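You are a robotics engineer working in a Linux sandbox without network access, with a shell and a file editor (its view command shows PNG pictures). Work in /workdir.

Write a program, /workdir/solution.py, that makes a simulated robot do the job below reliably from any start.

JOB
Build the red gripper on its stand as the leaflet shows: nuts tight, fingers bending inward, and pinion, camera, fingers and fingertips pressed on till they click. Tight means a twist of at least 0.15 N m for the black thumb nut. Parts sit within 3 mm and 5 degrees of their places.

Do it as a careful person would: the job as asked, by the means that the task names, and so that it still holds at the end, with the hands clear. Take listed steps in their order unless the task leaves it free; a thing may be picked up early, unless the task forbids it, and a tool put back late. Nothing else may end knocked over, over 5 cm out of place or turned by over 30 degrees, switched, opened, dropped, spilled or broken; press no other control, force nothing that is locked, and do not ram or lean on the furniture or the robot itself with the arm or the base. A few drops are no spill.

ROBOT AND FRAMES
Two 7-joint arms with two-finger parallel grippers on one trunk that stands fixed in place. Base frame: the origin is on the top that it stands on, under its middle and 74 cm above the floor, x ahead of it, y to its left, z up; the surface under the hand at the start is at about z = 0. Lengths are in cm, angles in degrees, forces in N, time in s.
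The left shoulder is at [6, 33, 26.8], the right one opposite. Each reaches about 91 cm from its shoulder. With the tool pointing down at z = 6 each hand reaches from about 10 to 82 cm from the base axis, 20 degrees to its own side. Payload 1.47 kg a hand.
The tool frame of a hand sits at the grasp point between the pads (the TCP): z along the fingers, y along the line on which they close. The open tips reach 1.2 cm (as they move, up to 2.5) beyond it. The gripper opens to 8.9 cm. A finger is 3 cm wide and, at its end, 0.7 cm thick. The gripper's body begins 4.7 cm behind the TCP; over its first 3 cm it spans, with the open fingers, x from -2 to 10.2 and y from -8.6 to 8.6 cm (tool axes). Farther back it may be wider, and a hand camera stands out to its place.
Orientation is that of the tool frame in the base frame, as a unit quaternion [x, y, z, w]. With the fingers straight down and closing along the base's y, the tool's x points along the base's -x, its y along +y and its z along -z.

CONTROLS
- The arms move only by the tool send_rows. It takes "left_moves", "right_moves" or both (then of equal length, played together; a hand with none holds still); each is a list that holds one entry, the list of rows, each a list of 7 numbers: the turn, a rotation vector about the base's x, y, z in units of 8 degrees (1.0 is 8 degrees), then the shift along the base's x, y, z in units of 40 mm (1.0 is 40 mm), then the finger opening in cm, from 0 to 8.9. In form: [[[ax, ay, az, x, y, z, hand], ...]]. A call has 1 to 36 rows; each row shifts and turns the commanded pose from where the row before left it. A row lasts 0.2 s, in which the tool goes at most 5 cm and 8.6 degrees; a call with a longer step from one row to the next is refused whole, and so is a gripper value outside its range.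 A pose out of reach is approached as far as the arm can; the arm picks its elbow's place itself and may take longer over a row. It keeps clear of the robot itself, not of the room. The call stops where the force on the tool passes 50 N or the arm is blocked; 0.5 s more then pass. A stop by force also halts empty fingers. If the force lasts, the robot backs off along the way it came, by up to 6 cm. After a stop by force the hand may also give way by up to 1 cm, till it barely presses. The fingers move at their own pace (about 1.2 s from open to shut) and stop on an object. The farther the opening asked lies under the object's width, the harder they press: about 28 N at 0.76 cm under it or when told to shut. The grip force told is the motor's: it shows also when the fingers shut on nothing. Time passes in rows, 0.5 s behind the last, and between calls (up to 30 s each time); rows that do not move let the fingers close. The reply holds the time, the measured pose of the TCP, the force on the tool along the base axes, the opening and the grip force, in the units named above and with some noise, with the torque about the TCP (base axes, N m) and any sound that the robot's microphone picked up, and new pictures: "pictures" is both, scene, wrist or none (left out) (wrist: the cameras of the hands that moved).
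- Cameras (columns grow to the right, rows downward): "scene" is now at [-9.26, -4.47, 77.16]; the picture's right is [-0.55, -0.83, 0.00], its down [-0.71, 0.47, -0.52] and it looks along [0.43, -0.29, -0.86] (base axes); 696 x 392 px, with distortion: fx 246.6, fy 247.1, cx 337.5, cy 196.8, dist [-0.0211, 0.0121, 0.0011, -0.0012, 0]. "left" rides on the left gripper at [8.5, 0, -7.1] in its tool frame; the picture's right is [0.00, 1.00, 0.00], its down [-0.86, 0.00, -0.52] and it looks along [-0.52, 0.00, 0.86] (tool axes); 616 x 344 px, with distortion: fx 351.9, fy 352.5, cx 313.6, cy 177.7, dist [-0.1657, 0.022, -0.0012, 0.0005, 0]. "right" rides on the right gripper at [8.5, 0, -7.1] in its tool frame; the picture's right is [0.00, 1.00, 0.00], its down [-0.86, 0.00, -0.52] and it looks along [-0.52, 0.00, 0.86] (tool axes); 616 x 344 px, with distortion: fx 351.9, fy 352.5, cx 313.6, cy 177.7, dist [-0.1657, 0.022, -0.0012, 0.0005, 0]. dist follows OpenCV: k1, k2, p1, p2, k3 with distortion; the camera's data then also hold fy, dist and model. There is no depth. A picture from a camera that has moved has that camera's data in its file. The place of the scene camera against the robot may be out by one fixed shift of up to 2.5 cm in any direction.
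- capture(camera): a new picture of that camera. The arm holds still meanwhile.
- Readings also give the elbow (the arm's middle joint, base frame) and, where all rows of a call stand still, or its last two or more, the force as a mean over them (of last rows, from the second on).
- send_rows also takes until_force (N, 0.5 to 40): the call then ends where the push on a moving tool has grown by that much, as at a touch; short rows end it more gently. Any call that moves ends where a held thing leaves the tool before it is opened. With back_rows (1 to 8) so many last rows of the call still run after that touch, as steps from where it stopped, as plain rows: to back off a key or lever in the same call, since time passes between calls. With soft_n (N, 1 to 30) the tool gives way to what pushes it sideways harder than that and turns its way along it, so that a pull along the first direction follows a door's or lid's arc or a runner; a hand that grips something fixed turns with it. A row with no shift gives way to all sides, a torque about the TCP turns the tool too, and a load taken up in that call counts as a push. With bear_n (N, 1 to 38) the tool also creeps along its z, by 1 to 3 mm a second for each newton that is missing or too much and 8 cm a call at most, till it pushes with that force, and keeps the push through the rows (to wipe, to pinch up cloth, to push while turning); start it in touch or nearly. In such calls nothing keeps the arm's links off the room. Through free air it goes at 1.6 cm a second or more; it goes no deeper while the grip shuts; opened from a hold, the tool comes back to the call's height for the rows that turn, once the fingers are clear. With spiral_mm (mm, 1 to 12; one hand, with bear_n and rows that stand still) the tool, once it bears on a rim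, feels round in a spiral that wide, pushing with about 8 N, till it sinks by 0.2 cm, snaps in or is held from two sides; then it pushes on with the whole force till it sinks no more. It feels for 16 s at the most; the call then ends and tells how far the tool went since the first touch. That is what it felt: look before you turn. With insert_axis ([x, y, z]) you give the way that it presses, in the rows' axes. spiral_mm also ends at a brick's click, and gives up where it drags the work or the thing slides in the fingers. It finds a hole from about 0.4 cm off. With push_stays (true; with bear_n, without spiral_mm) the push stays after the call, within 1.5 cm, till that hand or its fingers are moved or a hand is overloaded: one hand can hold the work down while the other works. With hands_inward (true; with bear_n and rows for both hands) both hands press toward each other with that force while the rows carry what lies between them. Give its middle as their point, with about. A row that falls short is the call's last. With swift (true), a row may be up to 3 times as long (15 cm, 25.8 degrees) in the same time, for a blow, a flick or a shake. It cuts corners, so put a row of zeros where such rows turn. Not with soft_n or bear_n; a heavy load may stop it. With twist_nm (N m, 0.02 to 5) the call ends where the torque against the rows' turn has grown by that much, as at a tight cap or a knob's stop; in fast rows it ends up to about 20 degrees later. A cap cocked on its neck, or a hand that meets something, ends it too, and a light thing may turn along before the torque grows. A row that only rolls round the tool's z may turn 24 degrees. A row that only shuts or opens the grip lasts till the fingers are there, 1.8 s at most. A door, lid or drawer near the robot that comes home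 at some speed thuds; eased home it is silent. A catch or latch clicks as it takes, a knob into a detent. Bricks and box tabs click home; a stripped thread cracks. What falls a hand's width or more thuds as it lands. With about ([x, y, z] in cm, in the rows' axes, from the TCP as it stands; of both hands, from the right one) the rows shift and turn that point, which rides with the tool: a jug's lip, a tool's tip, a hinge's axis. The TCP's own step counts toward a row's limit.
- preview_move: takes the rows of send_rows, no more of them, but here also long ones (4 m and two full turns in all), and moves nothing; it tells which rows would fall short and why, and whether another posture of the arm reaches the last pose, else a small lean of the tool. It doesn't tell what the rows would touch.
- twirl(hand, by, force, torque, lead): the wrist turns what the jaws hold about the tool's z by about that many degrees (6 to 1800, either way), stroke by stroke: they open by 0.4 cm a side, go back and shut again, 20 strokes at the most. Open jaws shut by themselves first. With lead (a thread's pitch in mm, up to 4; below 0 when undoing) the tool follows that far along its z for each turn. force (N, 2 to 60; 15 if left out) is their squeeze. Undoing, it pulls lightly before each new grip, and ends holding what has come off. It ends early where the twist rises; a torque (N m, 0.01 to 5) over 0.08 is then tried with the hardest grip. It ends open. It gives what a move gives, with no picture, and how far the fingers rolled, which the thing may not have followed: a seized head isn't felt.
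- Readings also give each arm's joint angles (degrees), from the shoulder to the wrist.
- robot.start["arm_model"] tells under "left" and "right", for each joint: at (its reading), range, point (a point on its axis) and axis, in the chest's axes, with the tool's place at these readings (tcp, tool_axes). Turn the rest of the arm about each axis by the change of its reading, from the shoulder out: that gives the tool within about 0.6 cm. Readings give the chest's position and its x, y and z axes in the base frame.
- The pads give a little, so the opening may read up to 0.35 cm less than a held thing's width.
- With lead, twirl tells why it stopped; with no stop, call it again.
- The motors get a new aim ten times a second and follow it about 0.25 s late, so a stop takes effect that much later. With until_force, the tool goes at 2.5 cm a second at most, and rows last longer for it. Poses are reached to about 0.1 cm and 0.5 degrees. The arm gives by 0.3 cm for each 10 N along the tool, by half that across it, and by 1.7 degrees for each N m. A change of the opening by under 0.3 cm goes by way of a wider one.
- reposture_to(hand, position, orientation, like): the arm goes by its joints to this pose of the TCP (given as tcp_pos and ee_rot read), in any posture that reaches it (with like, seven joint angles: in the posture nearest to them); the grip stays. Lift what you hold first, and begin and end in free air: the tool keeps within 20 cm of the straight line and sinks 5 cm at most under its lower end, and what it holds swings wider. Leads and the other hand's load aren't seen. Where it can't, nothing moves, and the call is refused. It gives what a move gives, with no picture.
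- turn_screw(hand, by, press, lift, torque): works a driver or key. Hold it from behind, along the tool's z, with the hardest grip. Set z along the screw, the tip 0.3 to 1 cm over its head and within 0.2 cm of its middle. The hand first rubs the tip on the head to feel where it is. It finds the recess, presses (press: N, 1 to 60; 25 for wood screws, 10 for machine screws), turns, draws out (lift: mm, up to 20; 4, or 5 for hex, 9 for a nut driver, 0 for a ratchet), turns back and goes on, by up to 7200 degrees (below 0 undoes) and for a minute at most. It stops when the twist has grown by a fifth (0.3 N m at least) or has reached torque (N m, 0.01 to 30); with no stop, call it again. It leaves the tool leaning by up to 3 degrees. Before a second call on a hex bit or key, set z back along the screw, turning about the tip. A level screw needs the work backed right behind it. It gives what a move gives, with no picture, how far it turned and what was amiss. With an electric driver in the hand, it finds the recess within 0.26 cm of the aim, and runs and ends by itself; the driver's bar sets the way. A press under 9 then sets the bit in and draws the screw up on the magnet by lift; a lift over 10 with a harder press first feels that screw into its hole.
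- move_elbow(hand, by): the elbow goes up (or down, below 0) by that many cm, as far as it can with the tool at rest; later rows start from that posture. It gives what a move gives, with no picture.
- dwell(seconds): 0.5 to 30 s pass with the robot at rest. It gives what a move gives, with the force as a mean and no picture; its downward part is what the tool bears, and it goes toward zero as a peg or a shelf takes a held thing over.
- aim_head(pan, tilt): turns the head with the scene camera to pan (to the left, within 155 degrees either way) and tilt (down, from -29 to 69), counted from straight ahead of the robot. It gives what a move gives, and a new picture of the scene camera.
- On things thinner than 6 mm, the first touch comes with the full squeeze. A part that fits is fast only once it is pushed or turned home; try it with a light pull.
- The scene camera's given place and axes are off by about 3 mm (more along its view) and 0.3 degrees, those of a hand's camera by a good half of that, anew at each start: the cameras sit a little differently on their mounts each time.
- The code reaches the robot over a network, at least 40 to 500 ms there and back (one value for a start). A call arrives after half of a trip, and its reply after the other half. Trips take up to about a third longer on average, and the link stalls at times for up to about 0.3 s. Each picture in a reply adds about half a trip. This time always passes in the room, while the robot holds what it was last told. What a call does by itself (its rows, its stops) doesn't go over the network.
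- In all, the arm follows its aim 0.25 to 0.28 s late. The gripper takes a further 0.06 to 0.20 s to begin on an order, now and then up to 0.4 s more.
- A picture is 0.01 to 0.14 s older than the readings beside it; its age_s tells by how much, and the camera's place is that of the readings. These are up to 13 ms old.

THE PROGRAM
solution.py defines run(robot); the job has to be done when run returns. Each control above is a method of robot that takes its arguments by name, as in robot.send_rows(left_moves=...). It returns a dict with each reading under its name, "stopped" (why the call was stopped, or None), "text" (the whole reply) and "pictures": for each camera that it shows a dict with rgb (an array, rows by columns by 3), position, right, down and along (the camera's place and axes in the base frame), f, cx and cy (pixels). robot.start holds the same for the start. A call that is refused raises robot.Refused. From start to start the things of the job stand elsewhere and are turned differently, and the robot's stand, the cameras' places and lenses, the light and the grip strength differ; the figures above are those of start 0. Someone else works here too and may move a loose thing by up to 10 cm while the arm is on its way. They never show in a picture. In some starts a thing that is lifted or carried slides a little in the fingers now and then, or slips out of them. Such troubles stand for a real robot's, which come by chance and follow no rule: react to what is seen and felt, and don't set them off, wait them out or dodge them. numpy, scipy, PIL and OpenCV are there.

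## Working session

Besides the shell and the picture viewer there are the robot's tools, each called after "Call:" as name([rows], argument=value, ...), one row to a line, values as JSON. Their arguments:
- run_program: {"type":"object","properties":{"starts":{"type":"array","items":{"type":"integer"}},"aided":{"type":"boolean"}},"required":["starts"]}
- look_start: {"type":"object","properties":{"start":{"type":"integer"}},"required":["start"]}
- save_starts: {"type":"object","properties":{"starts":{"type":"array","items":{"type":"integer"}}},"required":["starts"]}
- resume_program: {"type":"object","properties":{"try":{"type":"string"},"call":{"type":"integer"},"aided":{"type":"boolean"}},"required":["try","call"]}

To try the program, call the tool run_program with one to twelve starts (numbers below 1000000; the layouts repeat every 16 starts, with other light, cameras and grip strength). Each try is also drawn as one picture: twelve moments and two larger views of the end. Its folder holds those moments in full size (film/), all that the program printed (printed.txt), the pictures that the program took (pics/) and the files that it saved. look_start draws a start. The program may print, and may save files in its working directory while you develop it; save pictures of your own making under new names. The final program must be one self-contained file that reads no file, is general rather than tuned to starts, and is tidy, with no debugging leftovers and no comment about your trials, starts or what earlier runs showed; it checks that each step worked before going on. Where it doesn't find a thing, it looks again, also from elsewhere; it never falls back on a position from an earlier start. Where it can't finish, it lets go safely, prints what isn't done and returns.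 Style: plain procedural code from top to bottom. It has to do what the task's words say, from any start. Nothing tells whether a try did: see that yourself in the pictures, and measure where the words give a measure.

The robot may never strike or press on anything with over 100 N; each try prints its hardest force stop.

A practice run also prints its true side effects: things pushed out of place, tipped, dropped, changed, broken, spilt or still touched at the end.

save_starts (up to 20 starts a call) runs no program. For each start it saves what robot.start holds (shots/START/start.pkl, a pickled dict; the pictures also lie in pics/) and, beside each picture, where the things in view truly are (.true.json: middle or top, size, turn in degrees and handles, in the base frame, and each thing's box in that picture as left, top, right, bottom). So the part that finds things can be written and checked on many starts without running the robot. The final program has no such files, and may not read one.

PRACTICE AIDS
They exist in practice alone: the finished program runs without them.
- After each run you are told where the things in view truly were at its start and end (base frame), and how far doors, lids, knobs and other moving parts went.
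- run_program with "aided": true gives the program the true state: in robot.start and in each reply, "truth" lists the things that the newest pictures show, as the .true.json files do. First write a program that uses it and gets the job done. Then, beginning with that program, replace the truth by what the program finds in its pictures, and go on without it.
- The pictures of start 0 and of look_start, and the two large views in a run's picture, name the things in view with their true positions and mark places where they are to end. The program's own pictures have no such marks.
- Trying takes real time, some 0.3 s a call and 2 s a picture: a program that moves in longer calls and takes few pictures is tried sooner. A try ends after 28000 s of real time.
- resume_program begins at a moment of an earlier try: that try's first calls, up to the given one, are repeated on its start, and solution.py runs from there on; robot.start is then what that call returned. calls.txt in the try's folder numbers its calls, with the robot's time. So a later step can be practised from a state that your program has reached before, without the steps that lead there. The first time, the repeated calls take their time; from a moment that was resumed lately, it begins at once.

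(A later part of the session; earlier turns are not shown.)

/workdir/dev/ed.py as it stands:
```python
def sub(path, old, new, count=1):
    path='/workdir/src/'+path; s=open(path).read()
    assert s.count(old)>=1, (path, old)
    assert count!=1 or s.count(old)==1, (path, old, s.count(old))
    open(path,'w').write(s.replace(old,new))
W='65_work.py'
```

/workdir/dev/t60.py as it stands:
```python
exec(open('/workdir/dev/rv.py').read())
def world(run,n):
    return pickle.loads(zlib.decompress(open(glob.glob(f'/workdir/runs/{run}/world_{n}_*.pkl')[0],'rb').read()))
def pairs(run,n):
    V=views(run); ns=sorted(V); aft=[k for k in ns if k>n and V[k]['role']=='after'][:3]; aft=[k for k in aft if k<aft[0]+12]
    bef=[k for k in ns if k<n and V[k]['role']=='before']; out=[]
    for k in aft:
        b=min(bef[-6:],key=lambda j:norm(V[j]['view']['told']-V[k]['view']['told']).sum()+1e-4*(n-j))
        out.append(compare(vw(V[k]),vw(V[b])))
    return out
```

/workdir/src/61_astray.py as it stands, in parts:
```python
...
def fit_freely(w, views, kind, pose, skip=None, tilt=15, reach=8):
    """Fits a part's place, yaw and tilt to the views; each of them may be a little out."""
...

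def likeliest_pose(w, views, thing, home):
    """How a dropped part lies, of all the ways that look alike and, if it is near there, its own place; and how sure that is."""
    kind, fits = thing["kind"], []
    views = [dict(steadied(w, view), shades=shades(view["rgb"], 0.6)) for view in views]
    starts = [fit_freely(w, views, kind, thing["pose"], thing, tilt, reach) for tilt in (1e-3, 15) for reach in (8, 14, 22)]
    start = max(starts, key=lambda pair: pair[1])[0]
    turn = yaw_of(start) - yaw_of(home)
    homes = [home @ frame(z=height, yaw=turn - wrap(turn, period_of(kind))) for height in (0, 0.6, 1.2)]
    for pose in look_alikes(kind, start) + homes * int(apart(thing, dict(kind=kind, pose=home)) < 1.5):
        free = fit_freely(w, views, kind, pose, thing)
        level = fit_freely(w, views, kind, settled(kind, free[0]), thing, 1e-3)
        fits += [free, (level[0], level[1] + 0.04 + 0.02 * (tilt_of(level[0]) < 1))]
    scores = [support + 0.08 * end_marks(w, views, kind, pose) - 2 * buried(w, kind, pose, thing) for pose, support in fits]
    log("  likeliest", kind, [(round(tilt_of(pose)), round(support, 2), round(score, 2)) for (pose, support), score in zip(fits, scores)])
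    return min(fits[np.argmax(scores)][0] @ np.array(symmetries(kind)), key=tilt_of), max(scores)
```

```bash
cd /workdir && cat > /tmp/e4.py <<'EOF'
exec(open('/workdir/dev/ed.py').read())
A='61_astray.py'
sub(A,'''    starts = [fit_freely(w, views, kind, thing["pose"], thing, tilt, reach) for tilt in (1e-3, 15) for reach in (8, 14, 22)]
    start = max(starts, key=lambda pair: pair[1])[0]
''','''    start = best_fit(w, views, thing, thing["pose"], product((1e-3, 15), (8, 14, 22)))[0]
''')
sub(A,'''        free = fit_freely(w, views, kind, pose, thing)
''','''        free = best_fit(w, views, thing, pose, [(15, 8), (15, 16)])
        free = max(free, best_fit(w, views, thing, free[0], [(15, 12)]), key=lambda pair: pair[1])
''')
sub(A,'''def likeliest_pose(''','''def best_fit(w, views, thing, pose, plays):
    """The best of several free fits from this pose; each play is a tilt and a reach."""
    return max((fit_freely(w, views, thing["kind"], pose, thing, *play) for play in plays), key=lambda pair: pair[1])


def likeliest_pose(''')
EOF
python3 /tmp/e4.py; time python3 dev/t73.py 031_start212 2>&1 | tail -3; ls -d runs/029*; (timeout 500 python3 dev/t73.py $(ls runs | grep ^029 | head -3) 2>&1 | grep -v "^       \[" | cut -c1-110 | paste - - | cut -c1-190)
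```

```text
031_start212 284 deck was ['0.', '-0.', '1.', '0.485']
       [(179.0, 0.37, 0.37), (180.0, 0.36, 0.36), (3.0, 0.76, 0.76), (0.0, 0.48, 0.48)]
   now [33.793 66.297  1.216] [ 0.02  -0.052  0.998] 0.76 marks [0.0, 0.0, 0.0, 0.0]
runs/029_start102
runs/029_start103
runs/029_start104
runs/029_start106
runs/029_start107
runs/029_start108
029_start102 254 pinion was ['-0.186', '-0.924', '0.335', '0.349']	   now [ 18.173 -19.283   0.679] [-0.291 -0.9    0.325] 0.31 marks [0.0, 0.0, 0.0, 0.0]
029_start102 269 pinion was ['-0.', '0.', '1.', '0.697']	   now [ 18.11  -19.017   0.43 ] [-0.  0.  1.] 0.69 marks [0.0, 0.0, 0.0, 0.0]
029_start102 297 pinion was ['0.', '-0.', '1.', '0.688']	   now [ 25.709 -10.206   0.451] [ 0. -0.  1.] 0.72 marks [0.0, 0.0, 0.0, 0.0]
029_start102 391 cover was ['-0.022', '-0.002', '-1.', '0.864']	   now [ 30.255 -28.2    10.35 ] [0.022 0.002 1.   ] 1.05 marks [0.6, 0.6, 0.6, 0.6]
029_start102 414 cover was ['-0.501', '0.865', '-0.', '0.797']	   now [30.344 -8.499  6.977] [ 0.501 -0.865  0.   ] 0.84 marks [0.0, -0.15, 0.6, 0.0]
029_start102 441 cover was ['0.', '0.', '-1.', '0.914']	   now [17.874  0.014  0.636] [ 0.  0. -1.] 0.91 marks [0.0, 0.0, 0.0, 0.0]
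029_start102 464 cover was ['-0.495', '0.869', '-0.', '0.801']	   now [ 38.068 -10.122   6.983] [-0.495  0.869 -0.   ] 0.82 marks [0.6, 0.0, 0.0, -0.4]
029_start102 507 cover was ['-0.022', '-0.001', '-1.', '0.867']	   now [ 29.99  -28.848  10.352] [0.022 0.001 1.   ] 1.05 marks [0.6, 0.6, 0.6, 0.6]
029_start103 64 driver was ['-0.', '0.', '1.', '0.727']	   now [26.46  13.548  4.823] [-0.665  0.747 -0.   ] 0.41 marks [0.0, 0.0, 0.0, 0.0]
029_start103 121 servo was ['-0.344', '0.396', '0.852', '0.590']	   now [31.17  20.159  6.45 ] [-0.344  0.396  0.852] 0.59 marks [0.0, 0.0, 0.0, 0.0]
029_start103 182 sleeve was ['-0.446', '-0.895', '0.', '0.600']	   now [23.065 26.479  0.652] [-0.447 -0.895  0.   ] 0.59 marks [0.0, 0.0, 0.0, 0.0]
029_start103 211 sleeve was ['0.577', '-0.817', '0.021', '0.545']	   now [46.052 49.976  0.678] [ 0.578 -0.816  0.019] 0.56 marks [0.0, 0.0, 0.0, 0.0]
029_start103 316 sleeve was ['0.296', '0.955', '0.', '0.491']	   now [43.686 30.976  0.701] [0.306 0.952 0.005] 0.5 marks [0.0, 0.0, 0.0, 0.0]
029_start103 328 sleeve was ['-0.308', '-0.951', '0.', '0.501']	   now [43.652 30.981  0.648] [-0.309 -0.951  0.   ] 0.5 marks [0.0, 0.0, 0.0, 0.0]
029_start103 379 sleeve was ['-0.', '0.', '1.', '0.827']	   now [22.593 13.747  4.894] [-0.  0.  1.] 0.83 marks [0.0, 0.0, 0.0, 0.0]
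029_start103 426 deck was ['-0.', '0.', '1.', '0.735']	   now [29.211 15.99   6.794] [-0.  0.  1.] 0.73 marks [0.0, 0.0, 0.0, 0.0]
029_start103 470 pinion was ['-0.686', '0.726', '0.042', '0.547']	   now [29.928 15.27   7.498] [-0.683  0.731  0.   ] 0.54 marks [0.0, 0.0, 0.0, 0.0]
029_start103 491 pinion was ['0.076', '-0.996', '0.044', '0.553']	   now [49.954 26.044  1.002] [ 0.074 -0.996  0.039] 0.59 marks [0.0, 0.0, 0.0, 0.0]
029_start103 513 pinion was ['0.086', '-0.996', '0.', '0.593']	   now [50.016 26.084  0.96 ] [ 0.084 -0.996  0.   ] 0.6 marks [0.0, 0.0, 0.0, 0.0]
029_start103 535 pinion was ['-0.108', '0.994', '0.', '0.573']	   now [50.007 25.903  0.954] [-0.106  0.994  0.   ] 0.58 marks [0.0, 0.0, 0.0, 0.0]
029_start103 557 pinion was ['-0.094', '0.996', '0.', '0.589']	   now [49.985 25.866  0.941] [-0.096  0.995  0.   ] 0.58 marks [0.0, 0.0, 0.0, 0.0]
029_start103 579 pinion was ['0.112', '-0.994', '0.', '0.597']	   now [50.042 25.895  0.973] [-0.112  0.994  0.   ] 0.59 marks [0.0, 0.0, 0.0, 0.0]
029_start103 601 pinion was ['0.077', '-0.997', '0.', '0.616']	   now [50.037 25.983  0.949] [ 0.078 -0.997  0.   ] 0.62 marks [0.0, 0.0, 0.0, 0.0]
029_start103 623 pinion was ['-0.079', '0.997', '0.', '0.621']	   now [49.99  25.933  0.95 ] [-0.081  0.997  0.   ] 0.63 marks [0.0, 0.0, 0.0, 0.0]
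029_start103 645 pinion was ['0.073', '-0.997', '0.', '0.611']	   now [49.962 25.983  0.958] [ 0.073 -0.997  0.   ] 0.61 marks [0.0, 0.0, 0.0, 0.0]
029_start104 509 finger was ['0.844', '0.529', '-0.088', '0.771']	   now [27.605  3.96   0.99 ] [ 0.844  0.529 -0.088] 0.77 marks [0.0, 0.0, 0.0, 0.0]
029_start104 530 finger was ['-0.503', '0.86', '-0.088', '0.773']	   now [46.02  27.901  1.024] [-0.503  0.86  -0.088] 0.77 marks [0.0, 0.0, 0.0, 0.0]
029_start104 620 fingertip was ['0.873', '-0.487', '-0.', '0.843']	   now [10.933 22.723  0.694] [ 0.873 -0.487 -0.   ] 0.84 marks [0.0, 0.0, 0.0, 0.0]
029_start104 645 fingertip was ['0.506', '0.862', '-0.', '0.934']	   now [46.416 27.883  0.766] [ 0.506  0.862 -0.   ] 0.93 marks [0.0, 0.0, 0.06, 0.0]
029_start104 670 fingertip was ['-0.', '0.', '1.', '0.817']	   now [ 20.255 -11.897   0.944] [0. 0. 1.] 0.82 marks [0.0, 0.0, 0.0, 0.0]
029_start104 698 fingertip was ['-0.', '0.', '1.', '0.841']	   now [18.11  31.269  0.939] [-0.  0.  1.] 0.84 marks [0.0, 0.0, 0.0, 0.0]
029_start104 726 fingertip was ['-0.', '0.', '1.', '0.884']	   now [46.153 27.649  0.959] [-0.  0.  1.] 0.88 marks [0.0, 0.0, 0.0, 0.0]
029_start104 753 fingertip was ['0.721', '-0.693', '-0.', '0.830']	   now [35.204 12.815  0.738] [ 0.721 -0.693 -0.   ] 0.83 marks [0.0, 0.0, 0.0, 0.0]
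029_start104 771 fingertip was ['0.717', '-0.697', '-0.', '0.841']	   now [35.241 12.832  0.748] [ 0.716 -0.698 -0.   ] 0.84 marks [0.0, 0.0, 0.0, 0.0]
029_start104 791 fingertip was ['0.722', '-0.691', '-0.', '0.850']	   now [35.523 12.762  0.735] [ 0.722 -0.692 -0.   ] 0.85 marks [0.0, 0.0, 0.0, 0.0]
029_start104 815 fingertip was ['-0.', '0.', '1.', '0.810']	   now [ 20.161 -11.707   0.981] [-0.  0.  1.] 0.81 marks [0.0, 0.0, 0.0, 0.0]
real	0m4.374s
user	0m4.431s
sys	0m0.120s
```

```bash
cd /workdir && ls && wc -l src/*.py && cat dev/t73.py
```

```text
dev
pics
runs
shots
solution.py
src
start0
v
   138 src/10_geom.py
    78 src/20_models.py
   125 src/30_edges.py
   171 src/40_kin.py
    93 src/45_move.py
   142 src/47_travel.py
    97 src/50_bench.py
   451 src/55_find.py
   306 src/60_grasp.py
   214 src/61_astray.py
   113 src/62_search.py
   614 src/65_work.py
    81 src/90_run.py
  2623 total
# re-run every logged inspection: t73.py run... 
exec(open('/workdir/dev/t60.py').read())
import re,os
def log(*a):
    if a[0]=='  likeliest': print('      ',[tuple(float(x) for x in t) for t in a[2]][:8])
for run in sys.argv[1:]:
    V=views(run); prev=None
    for l in open(f'/workdir/runs/{run}/log.txt'):
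        if 'inspected' not in l: continue
        f=l.replace('[',' ').replace(']',' ').split(); n=int(f[1][1:]); kind=f[3]; P=np.array(f[4:7],float); c=int(f[-1])
        if os.environ.get('K') and kind not in os.environ['K']: continue
        ns=[k for k in sorted(V) if k<=n][-c:]; d=V[ns[-1]]; vs=[vw(V[k]) for k in ns]
        w=fake(0); w.things=[]; w.fixed=[]; w.refuted=[]; w.favoured=None
        for k,p,b in d['things']: add_thing(w,dict(kind=k,pose=p,built=b))
        w.stand=[t for t in w.things if t['kind']=='stand'][0]
        own=min([t for t in w.things if t['kind']==kind and not t['built']],key=lambda t:norm(middle_of(kind,t['pose'])-P))
        print(run,n,kind,'was',f[7:11]); p,s=likeliest_pose(w,vs,own,frame(99))
        print('   now',middle_of(kind,p),p[:3,2],round(s,2),'marks',[round(float(end_marks(w,[dict(steadied(w,v),shades=shades(v['rgb'],.6))],kind,p)),2) for v in vs])
```

```bash
cd /workdir && cat src/62_search.py
```

```text
# ---------------------------------------------------------------- looking again

def candidates(w, kind):
    """The loose parts of this kind: first one that has been dropped, then the surest and nearest."""
    return sorted([thing for thing in loose_things(w) if thing["kind"] == kind and thing["score"] > 0.8],
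                  key=lambda thing: 0.004 * apart(thing, w.stand) - thing["score"] - thing.get("perched", 0))


def peer(w, spot, views, slant=12):
    """A picture of this spot from above, at about this slant and from another side than the views, or None."""
    solids, poses = [solid for thing in built_things(w) for solid in thing["obstacles"]], []
    column = np.array([[*spot[:2], z] for z in np.arange(max(1.0, spot[2]), 17, 0.5)])
    inside = np.flatnonzero(depth_in([solid["planes"] for solid in solids], column) < 0.4)
    target, walls = column[[inside.max(initial=-1) + 1]], [solid["planes"] for solid in w.fixed + solids]
    for distance, slope, yaw in product((23, 30), (0, 18, 36, 50), range(0, 360, 30)):
        eye = frame(*target[0], yaw) @ DOWN @ nudge(turn=(0, 31 - slope, 0)) @ nudge(-MOUNT[:3, 3]) @ MOUNT @ frame(z=-distance)
        if not hidden(walls, target, eye[:3, 3], 0.3)[0]:
            repeats = sum(norm(eye[:3, 3] - view["pose"][:3, 3]) < 8 + slant / 3 for view in views)
            poses.append(dict(pose=eye @ inverse(MOUNT), width=WIDE, cost=distance / 4 + abs(slope - slant) / 12 + 6 * repeats))
    options = [stance for hand in OTHER for stance in stances(w, hand, poses, rise=0, slack=0) if stance["room"] > 1.8]
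    for stance in sorted(options, key=lambda stance: stance["cost"] + effort(w, stance))[:3]:
        use_arm(w, stance["hand"])
        if w.grip[stance["hand"]] < WIDE and step_clear(w, stance["hand"], WIDE):
            set_grip(w, stance["hand"], WIDE)
        if travel(w, stance["hand"], stance["pose"], stance["angles"]):
            return look(w, stance["hand"])
    return None


def step_clear(w, hand, opening):
    """Whether the fingers can open this far where the hand is now."""
    return room_for_hand(w, hand, tool(w, hand), hand_balls(opening), surroundings(w))[0] > 0.3


def lose(w, thing):
    """Gives up the known place of a part that may have shifted, or that was taken for something else."""
    forget(w, thing)
    w.refuted.append(thing)
    w.hints.append((thing["kind"], middle_of(thing["kind"], thing["pose"])))
    w.missing.append(thing["kind"])
    w.looked = []


def inspect(w, step, thing):
    """Looks at a part that may have been dropped from all sides, to settle how it lies."""
    views = []
    for _ in range(4):
        views += filter(None, [peer(w, middle_of(thing["kind"], thing["pose"]), views, 46)])
    thing["inspected"] = True
    if len(views) > 1:
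        pose, score = likeliest_pose(w, views, thing, goal_of(step))
        log("  inspected", thing["kind"], middle_of(thing["kind"], pose), pose[:3, 2], score, len(views))
        if score + favour(w, thing["kind"]) / 2 < 0.5:
            lose(w, thing)
        else:
            thing.update(pose=pose, score=1.3, merit=9, sharpness=12, perched=True)
            add_thing(w, thing)


def suspects(w, kind):
    """The places where a missing part of this kind may be, each with a rank: the lower, the likelier."""
    hints = [place for lost, place in w.hints[::-1] if lost == kind]
    spots = [(0.2 * age - 0.5, place) for age, place in enumerate(hints)]
    spots += [(rank + 0.7, place + frame(yaw=yaw)[:3, 0] * 9) for rank, place in spots for yaw in range(0, 360, 90)]
    spots += [(0.9 - thing["scores"].get(kind, 0) + 0.4 * (thing["sharpness"] > 14), thing["pose"][:3, 3])
              for thing in loose_things(w) if thing["scores"].get(kind, 0) > 0.5 and not among(thing, candidates(w, kind))]
    size = np.ptp(SHAPES[kind]["corners"], axis=0).max()
    spots += [(0.3 + abs(np.log(norm((lump["high"] - lump["low"])[:2]) / (1.4 * size + 2))) / 2,
               (lump["high"] + lump["low"]) / [2, 2, np.inf]) for lump in w.clutter]
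    cells = bench_cells(w)
    unseen = morph(w.ground == 0, cv2.MORPH_OPEN, 3)[tuple(np.int32((cells[:, :2] - GRID[0, 0, :2]) * 2).T)]
    spots += [(0.5, cell) for cell in cells[unseen]]
    remote = lambda place: min([norm((place - hint)[:2]) / 25 for hint in hints] or [norm(place[:2] - w.stand["pose"][:2, 3]) / 70])
    return [(rank + remote(place), place) for rank, place in spots if on_bench(w, place)]


def think_again(w, kind):
    """Where a whole search has been in vain: gives up all doubts, and looks anew at what has been turned down."""
    w.hints += [(kind, middle_of(kind, thing["pose"])) for thing in w.refuted if thing["kind"] == kind][::-1]
    w.favoured, w.refuted, w.looked, w.shunned = kind, [], [], []
    w.dropped.add(kind)
    look_for(w, kind)


def look_for(w, kind):
    """Looks for one more part of this kind, first in the likeliest places and then all over the bench."""
    known, views, guess = len(candidates(w, kind)), [], None
    w.tipped.add(kind)
    for view in check_stand(w, kind) if kind in w.dropped else ():
        notice(w, view)
    for _ in range(18):
        if len(candidates(w, kind)) > known:
            return True
        ranks = suspects(w, kind) + [(-1.7, guess)] * (guess is not None)
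        ranks = [(rank + 0.8 * sum(norm((place - other)[:2]) < 4 for other in w.looked), place) for rank, place in ranks]
        if not ranks:
            break
        place = min(ranks, key=lambda pair: pair[0])[1]
        view = peer(w, place, views)
        w.looked.append(place)
        log("  peer", kind, place, view is not None)
        if view:
            views.append(view)
            notice(w, view)
            if kind in w.dropped and len(views) > 1 and len(candidates(w, kind)) <= known:
                guess = find_astray(w, kind, views[-6:], [place for lost, place in w.hints if lost == kind])
    if len(candidates(w, kind)) > known:
        return True
    for view in sweep(w, 20, bench_cells(w), (0, 90, -90, 160), 4):
        notice(w, view)
        if len(candidates(w, kind)) > known:
            return True
    return False
```

```bash
cd /workdir && cat src/61_astray.py; diff /tmp/src_v10/61_astray.py src/61_astray.py; K=driver python3 dev/t73.py 029_start103
```

```text
# ---------------------------------------------------------------- finding a dropped part, however it lies

def compare(view, earlier):
    """Notes in the view what has changed since an earlier picture from the same place."""
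    now, (height, width) = view["tone"], view["tone"].shape[:2]
    points = on_level(dict(view, pose=view["told"]), np.dstack(np.meshgrid(np.arange(width), np.arange(height))), HOUSING_TOP)
    spots = project(dict(earlier, pose=earlier["told"]), points).reshape(height, width, 2)
    spots += cv2.phaseCorrelate(now.sum(2), sample(earlier["tone"], spots).sum(2), cv2.createHanningWindow((width, height), cv2.CV_32F))[0]
    then = sample(earlier["tone"], spots)
    then *= np.median(now / then, axis=(0, 1))
    excess = norm(np.maximum(0, np.maximum(now - cv2.dilate(then, np.ones((3, 3))), cv2.erode(then, np.ones((3, 3))) - now)))
    view["changed"] = morph(morph(cv2.GaussianBlur(excess, (0, 0), 1) > 0.45, cv2.MORPH_OPEN, 3), cv2.MORPH_CLOSE, 5)
    view["news"] = (now - then) * cv2.GaussianBlur(np.float32(grown(view["changed"], 5)), (0, 0), 1.5)[..., None]
    return view


def known_scene(w, view):
    """For each pixel: how far off the nearest known surface is, the number of its thing (-1: none), and if it counts."""
    (height, width), eye = view["tone"].shape[:2], view["pose"][:3, 3]
    ground = on_level(view, np.dstack(np.meshgrid(np.arange(0.5, width, 2), np.arange(0.5, height, 2))), 0)
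    reach, owner = norm(ground - eye), np.full(len(ground), -1)
    rays = (ground - eye) / reach[:, None]
    for number, thing in enumerate(w.things):
        for solid in thing["obstacles"]:
            near = np.flatnonzero(norm(np.cross(rays, (solid["low"] + solid["high"]) / 2 - eye)) < norm(solid["high"] - solid["low"]) / 2)
            slopes = rays[near] @ solid["planes"][:, :3].T + 1e-9
            cuts = -(solid["planes"] @ [*eye, 1]) / slopes
            first = np.where(slopes < 0, cuts, 0).max(1)
            hit = first < np.minimum(np.where(slopes > 0, cuts, 999).min(1), reach[near])
            reach[near[hit]], owner[near[hit]] = first[hit], number
    spread = lambda layer: layer.reshape(-1, (width + 1) // 2).repeat(2, 0).repeat(2, 1)[:height, :width]
    stripe = np.abs(carry(inverse(w.bench), ground)[:, 1] - w.stripe) < 1.2
    return spread(reach), spread(owner), spread(stripe), spread(open_bench(w, view, ground))


def weigh(w, view, kind):
    """Notes in the view which pixels may show the dropped part, and for each a vote for or against it."""
    light, blue, green = np.moveaxis(shades(view["rgb"], 0.8) - w.bench_shade[view["hand"]], -1, 0)
    tints, (reach, owner, stripe, counts) = tints_of(light, blue, green), known_scene(w, view)
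    tinted = lambda kind: np.any([tints[name] for name in TINTS[kind]], axis=0)
    bare = (np.abs(blue) < 0.11) & (np.abs(green) < 0.1) & (np.abs(light + 0.1) < 0.4) & (owner < 0)
    if "changed" in view:
        foreign, against = view["changed"] & ~bare, bare | ~view["changed"] & ~tinted(kind)
    else:
        known = bare | (np.abs(blue) < 0.07) & (np.abs(green) < 0.1) & (np.abs(light + 0.5) < 0.5) | stripe & tints["yellow"]
        for number, thing in enumerate(w.things):
            known |= grown(owner == number, 3) & (thing.get("built") or tinted(thing["kind"]))
        foreign, against = morph(tinted(kind) & ~known, cv2.MORPH_OPEN, 3), bare
    slope = norm(np.dstack(np.gradient(view.get("news", view["tone"]), axis=(0, 1))))
    votes = foreign * (0.5 + 0.5 * tinted(kind)) - against + 1.5 * grown(foreign, 2) * slope ** 2 / (slope ** 2 + 0.15)
    votes = np.pad(cv2.GaussianBlur(np.float32(votes * counts), (0, 0), 1.2)[1:-1, 1:-1], 1)
    return dict(view, foreign=foreign & counts, votes=np.dstack([votes, np.float32(reach)]))


def votes_for(views, points):
    total = -9.0 * (points[..., 2] < -0.15)
    for view in views:
        vote, reach = np.moveaxis(sample(view["votes"], project(view, points)), -1, 0)
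        total += vote * (norm(points - view["pose"][:3, 3]) < reach + 0.3)
    return total


def rough_poses(w, kind, views, places):
    """Poses near these places at which the part gets the most votes from the views, the best first."""
    dice = np.random.default_rng(0)
    spots = dice.choice(places, (400, 500)) * [1, 1, 0] + dice.uniform([-16, -16, 0], [16, 16, stack_top(w) + 3], (400, 500, 3))
    order = np.argsort(-votes_for(views, spots).ravel() * dice.uniform(0.7, 1, 200000))
    seeds, middle = spots.reshape(-1, 3)[order[:100 + len(SHAPES[kind]["points"]) // 2]], middle_of(kind, np.eye(4))
    points = dice.choice(SHAPES[kind]["points"], 80) - middle
    merit = lambda turns, shifts: votes_for(views, points @ turns.transpose(0, 2, 1) + shifts[:, None]).mean(1)
    turns = Rotation.from_quat(dice.normal(size=(12000, 4))).as_matrix()
    shifts = dice.choice(seeds, 12000) - 0.7 * np.einsum("nij,nj->ni", turns, dice.choice(points, 12000))
    merits = merit(turns, shifts)
    for size in np.geomspace(1, 0.1, 150):
        best = np.argsort(-merits)[:int(300 + 1200 * size ** 3)]
        turns, shifts, merits = turns[best], shifts[best], merits[best]
        new_turns = Rotation.from_rotvec(dice.normal(size=shifts.shape) * 0.2 * size).as_matrix() @ turns
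        new_shifts = shifts + dice.normal(size=shifts.shape) * size * (0.2 + 0.06 * norm(points).max())
        new_merits = merit(new_turns, new_shifts)
        better = new_merits > merits
        turns[better], shifts[better], merits[better] = new_turns[better], new_shifts[better], new_merits[better]
    kept = []
    for k in np.argsort(-merits):
        pose = nudge(shifts[k] - turns[k] @ middle)
        pose[:3, :3] = turns[k]
        if merits[k] > max(0.4, 0.6 * merits.max()) and len(kept) < 30 and not any(alike(kind, pose, other) for other in kept):
            kept.append(pose)
    return kept


def alike(kind, first, second):
    """Whether these two poses of the part look about the same."""
    offsets = inverse(first) @ second @ np.array(symmetries(kind))
    turned = np.trace(offsets[:, :3, :3], axis1=1, axis2=2).max() < 1 + 2 * np.cos(np.radians(20))
    return not turned and norm(middle_of(kind, first) - middle_of(kind, second)) < 0.8


def fit_freely(w, views, kind, pose, skip=None, tilt=15, reach=8):
    """Fits a part's place, yaw and tilt to the views; each of them may be a little out."""
    middle, backs = nudge(middle_of(kind, pose)), [inverse(view["pose"]) for view in views]
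    placed = lambda n: middle @ nudge(n[:3], n[3:6]) @ inverse(middle) @ pose
    blockers = [(SHAPES[thing["kind"]]["planes"], thing["pose"]) for thing in w.things
                if thing is not skip and norm(thing["pose"][:2, 3] - pose[:2, 3]) < 18]
    numbers, support = fit([(dict(view, tone=view.get("news", view["tone"])), SHAPES[kind], blockers) for view in views],
                           lambda n, k: nudge((*n[6 + 2 * k:8 + 2 * k], 0)) @ backs[k] @ placed(n), np.zeros(6 + 2 * len(views)),
                           [0.5, 0.5, 0.5, tilt, tilt, 15] + [0.03] * 2 * len(views), (reach, 0.75 * reach, 0.5 * reach, 3, 2, 1.5))
    return placed(numbers), support


def buried(w, kind, pose, skip=None):
    """The share of the part that would be inside other things or the bench."""
    points = carry(pose, SHAPES[kind]["points"])
    inside = depth_in([solid["planes"] for thing in w.things if thing is not skip for solid in thing["obstacles"]], points) < -0.15
    inside &= depth_in(POCKETS, carry(inverse(w.stand["pose"]), points)) > 0.15
    return (inside | (points[:, 2] < -0.2)).mean()


def credit(w, views, kind, pose):
    """How well a pose of the part goes with the votes, the foreign pixels around it and the room that is there."""
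    points, shown, around = carry(pose, SHAPES[kind]["points"]), 0, 1
    for view in views:
        outlines = [project(view, carry(pose, solid.reshape(-1, 3))) for solid in SHAPES[kind]["solids"]]
        cover = paint(np.zeros(view["foreign"].shape, np.uint8), 0, 1, outlines)
        shown, around = shown + (view["foreign"] & grown(cover, 1)).sum(), around + (view["foreign"] & grown(cover, 14)).sum()
    failures = sum(thing["kind"] == kind and apart(thing, dict(kind=kind, pose=pose)) < 2 for thing in w.refuted)
    return (0.1 * votes_for(views, points).mean() / len(views) + 0.4 * shown / around - 2 * buried(w, kind, pose)
            - 0.15 * failures + favour(w, kind))


def steadied(w, view):
    """The view, shifted so that it shows the stand in its known place."""
    return dict(view, pose=inverse(stand_drift(w, view)) @ view["pose"])


def find_astray(w, kind, views, places):
    """Adds the dropped part to the loose things if the views bear out a pose for it; returns the likeliest place, if any."""
    views = [weigh(w, steadied(w, view), kind) for view in views]
    fits = [fit_freely(w, views, kind, pose) for pose in rough_poses(w, kind, views, places)]
    if not fits:
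        return None
    score, pose = max(((support + credit(w, views, kind, pose), pose) for pose, support in fits), key=lambda pair: pair[0])
    pose = min(pose @ np.array(symmetries(kind)), key=tilt_of)
    witnesses = sum(clear_sight(w, view, carry(pose, SHAPES[kind]["corners"])).mean() > 0.5 for view in views)
    log("  astray?", kind, middle_of(kind, pose), pose[:3, 2], score, credit(w, views, kind, pose), witnesses, len(fits))
    if (score > 0.7 and witnesses > 1) if "changed" in views[0] else (score > 0.9 and witnesses > 2):
        part = dict(kind=kind, pose=pose, score=1.3, scores={}, merit=9, sharpness=12, perched=True)
        w.things = [thing for thing in w.things if thing.get("built") or not lies_in(thing, part)]
        add_thing(w, part)
    return middle_of(kind, pose)


def check_stand(w, kind):
    """Takes the pictures of the stand over again, and looks for a dropped part in what has changed."""
    views = []
    for earlier in w.before:
        use_arm(w, earlier["hand"])
        view = look_from(w, earlier["stance"])
        if view:
            views.append(compare(view, earlier))
    if len(views) > 1:
        find_astray(w, kind, views, [w.stand["pose"][:3, 3]])
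    return views


def look_alikes(kind, pose):
    """The pose, and those others in which the part would fill about the same box."""
    middle, size, poses = nudge(SHAPES[kind]["points"].mean(0)), np.ptp(SHAPES[kind]["corners"], axis=0), [pose]
    for turn in Rotation.create_group("O"):
        other = pose @ middle @ nudge(turn=turn.as_rotvec(degrees=True)) @ inverse(middle)
        if np.abs(np.abs(turn.apply(size)) - size).max() < 0.3 and not any(alike(kind, other, known) for known in poses):
            poses.append(other)
    return poses


def settled(kind, pose):
    """The nearest pose in which the part would lie still on something level; on the bench, if that is near."""
    up = max((RESTS[kind] @ np.array(symmetries(kind))[:, None]).reshape(-1, 4, 4)[:, 2, :3], key=lambda up: up @ pose[2, :3])
    middle, turn = nudge(middle_of(kind, pose)), Rotation.align_vectors([[0, 0, 1]], [pose[:3, :3] @ up])[0]
    pose = middle @ nudge(turn=turn.as_rotvec(degrees=True)) @ inverse(middle) @ pose
    bottom = carry(pose, SHAPES[kind]["corners"])[:, 2].min()
    return raised(pose, -bottom * (bottom < 0.6))


def end_marks(w, views, kind, pose):
    """Above 0 where the views show the marks of the part's ends as this pose has them, below 0 where they don't."""
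    walls, found = [solid["planes"] for thing in built_things(w) for solid in thing["obstacles"]], 0
    for view, (normal, first, second, weights) in product(views, END_MARKS.get(kind, ())):
        points, eye = carry(pose, np.vstack([first, second])), view["pose"][:3, 3]
        if (eye - points[0]) @ pose[:3, :3] @ normal > 0.3 * norm(eye - points[0]) and not hidden(walls, points, eye, 0.2).any():
            shade = sample(view["shades"], project(view, points)) @ weights
            found += np.clip(np.quantile(shade[:len(first)], 0.25) - np.median(shade[len(first):]) - 0.4, -0.4, 0.6)
    return found


def best_fit(w, views, thing, pose, plays):
    """The best of several free fits from this pose; each play is a tilt and a reach."""
    return max((fit_freely(w, views, thing["kind"], pose, thing, *play) for play in plays), key=lambda pair: pair[1])


def likeliest_pose(w, views, thing, home):
    """How a dropped part lies, of all the ways that look alike and, if it is near there, its own place; and how sure that is."""
    kind, fits = thing["kind"], []
    views = [dict(steadied(w, view), shades=shades(view["rgb"], 0.6)) for view in views]
    start = best_fit(w, views, thing, thing["pose"], product((1e-3, 15), (8, 14, 22)))[0]
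    turn = yaw_of(start) - yaw_of(home)
    homes = [home @ frame(z=height, yaw=turn - wrap(turn, period_of(kind))) for height in (0, 0.6, 1.2)]
    for pose in look_alikes(kind, start) + homes * int(apart(thing, dict(kind=kind, pose=home)) < 1.5):
        free = best_fit(w, views, thing, pose, [(15, 8), (15, 16)])
        free = max(free, best_fit(w, views, thing, free[0], [(15, 12)]), key=lambda pair: pair[1])
        level = fit_freely(w, views, kind, settled(kind, free[0]), thing, 1e-3)
        fits += [free, (level[0], level[1] + 0.04 + 0.02 * (tilt_of(level[0]) < 1))]
    scores = [support + 0.08 * end_marks(w, views, kind, pose) - 2 * buried(w, kind, pose, thing) for pose, support in fits]
    log("  likeliest", kind, [(round(tilt_of(pose)), round(support, 2), round(score, 2)) for (pose, support), score in zip(fits, scores)])
    return min(fits[np.argmax(scores)][0] @ np.array(symmetries(kind)), key=tilt_of), max(scores)
126c126,127
<     return 0.1 * votes_for(views, points).mean() / len(views) + 0.4 * shown / around - 2 * buried(w, kind, pose) - 0.15 * failures
---
>     return (0.1 * votes_for(views, points).mean() / len(views) + 0.4 * shown / around - 2 * buried(w, kind, pose)
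>             - 0.15 * failures + favour(w, kind))
193a195,199
> def best_fit(w, views, thing, pose, plays):
>     """The best of several free fits from this pose; each play is a tilt and a reach."""
>     return max((fit_freely(w, views, thing["kind"], pose, thing, *play) for play in plays), key=lambda pair: pair[1])
> 
> 
198c204
<     start = max((fit_freely(w, views, kind, thing["pose"], thing, 1e-3, reach) for reach in (8, 14, 22)), key=lambda pair: pair[1])[0]
---
>     start = best_fit(w, views, thing, thing["pose"], product((1e-3, 15), (8, 14, 22)))[0]
202c208,209
<         free = fit_freely(w, views, kind, pose, thing)
---
>         free = best_fit(w, views, thing, pose, [(15, 8), (15, 16)])
>         free = max(free, best_fit(w, views, thing, free[0], [(15, 12)]), key=lambda pair: pair[1])
029_start103 64 driver was ['-0.', '0.', '1.', '0.727']
       [(147.0, 0.31, 0.21), (180.0, 0.42, 0.39), (18.0, 0.37, 0.24), (0.0, 0.4, 0.37), (93.0, 0.33, 0.26), (90.0, 0.41, 0.41), (88.0, 0.36, 0.25), (90.0, 0.41, 0.41)]
   now [26.46  13.548  4.823] [-0.665  0.747 -0.   ] 0.41 marks [0.0, 0.0, 0.0, 0.0]
```

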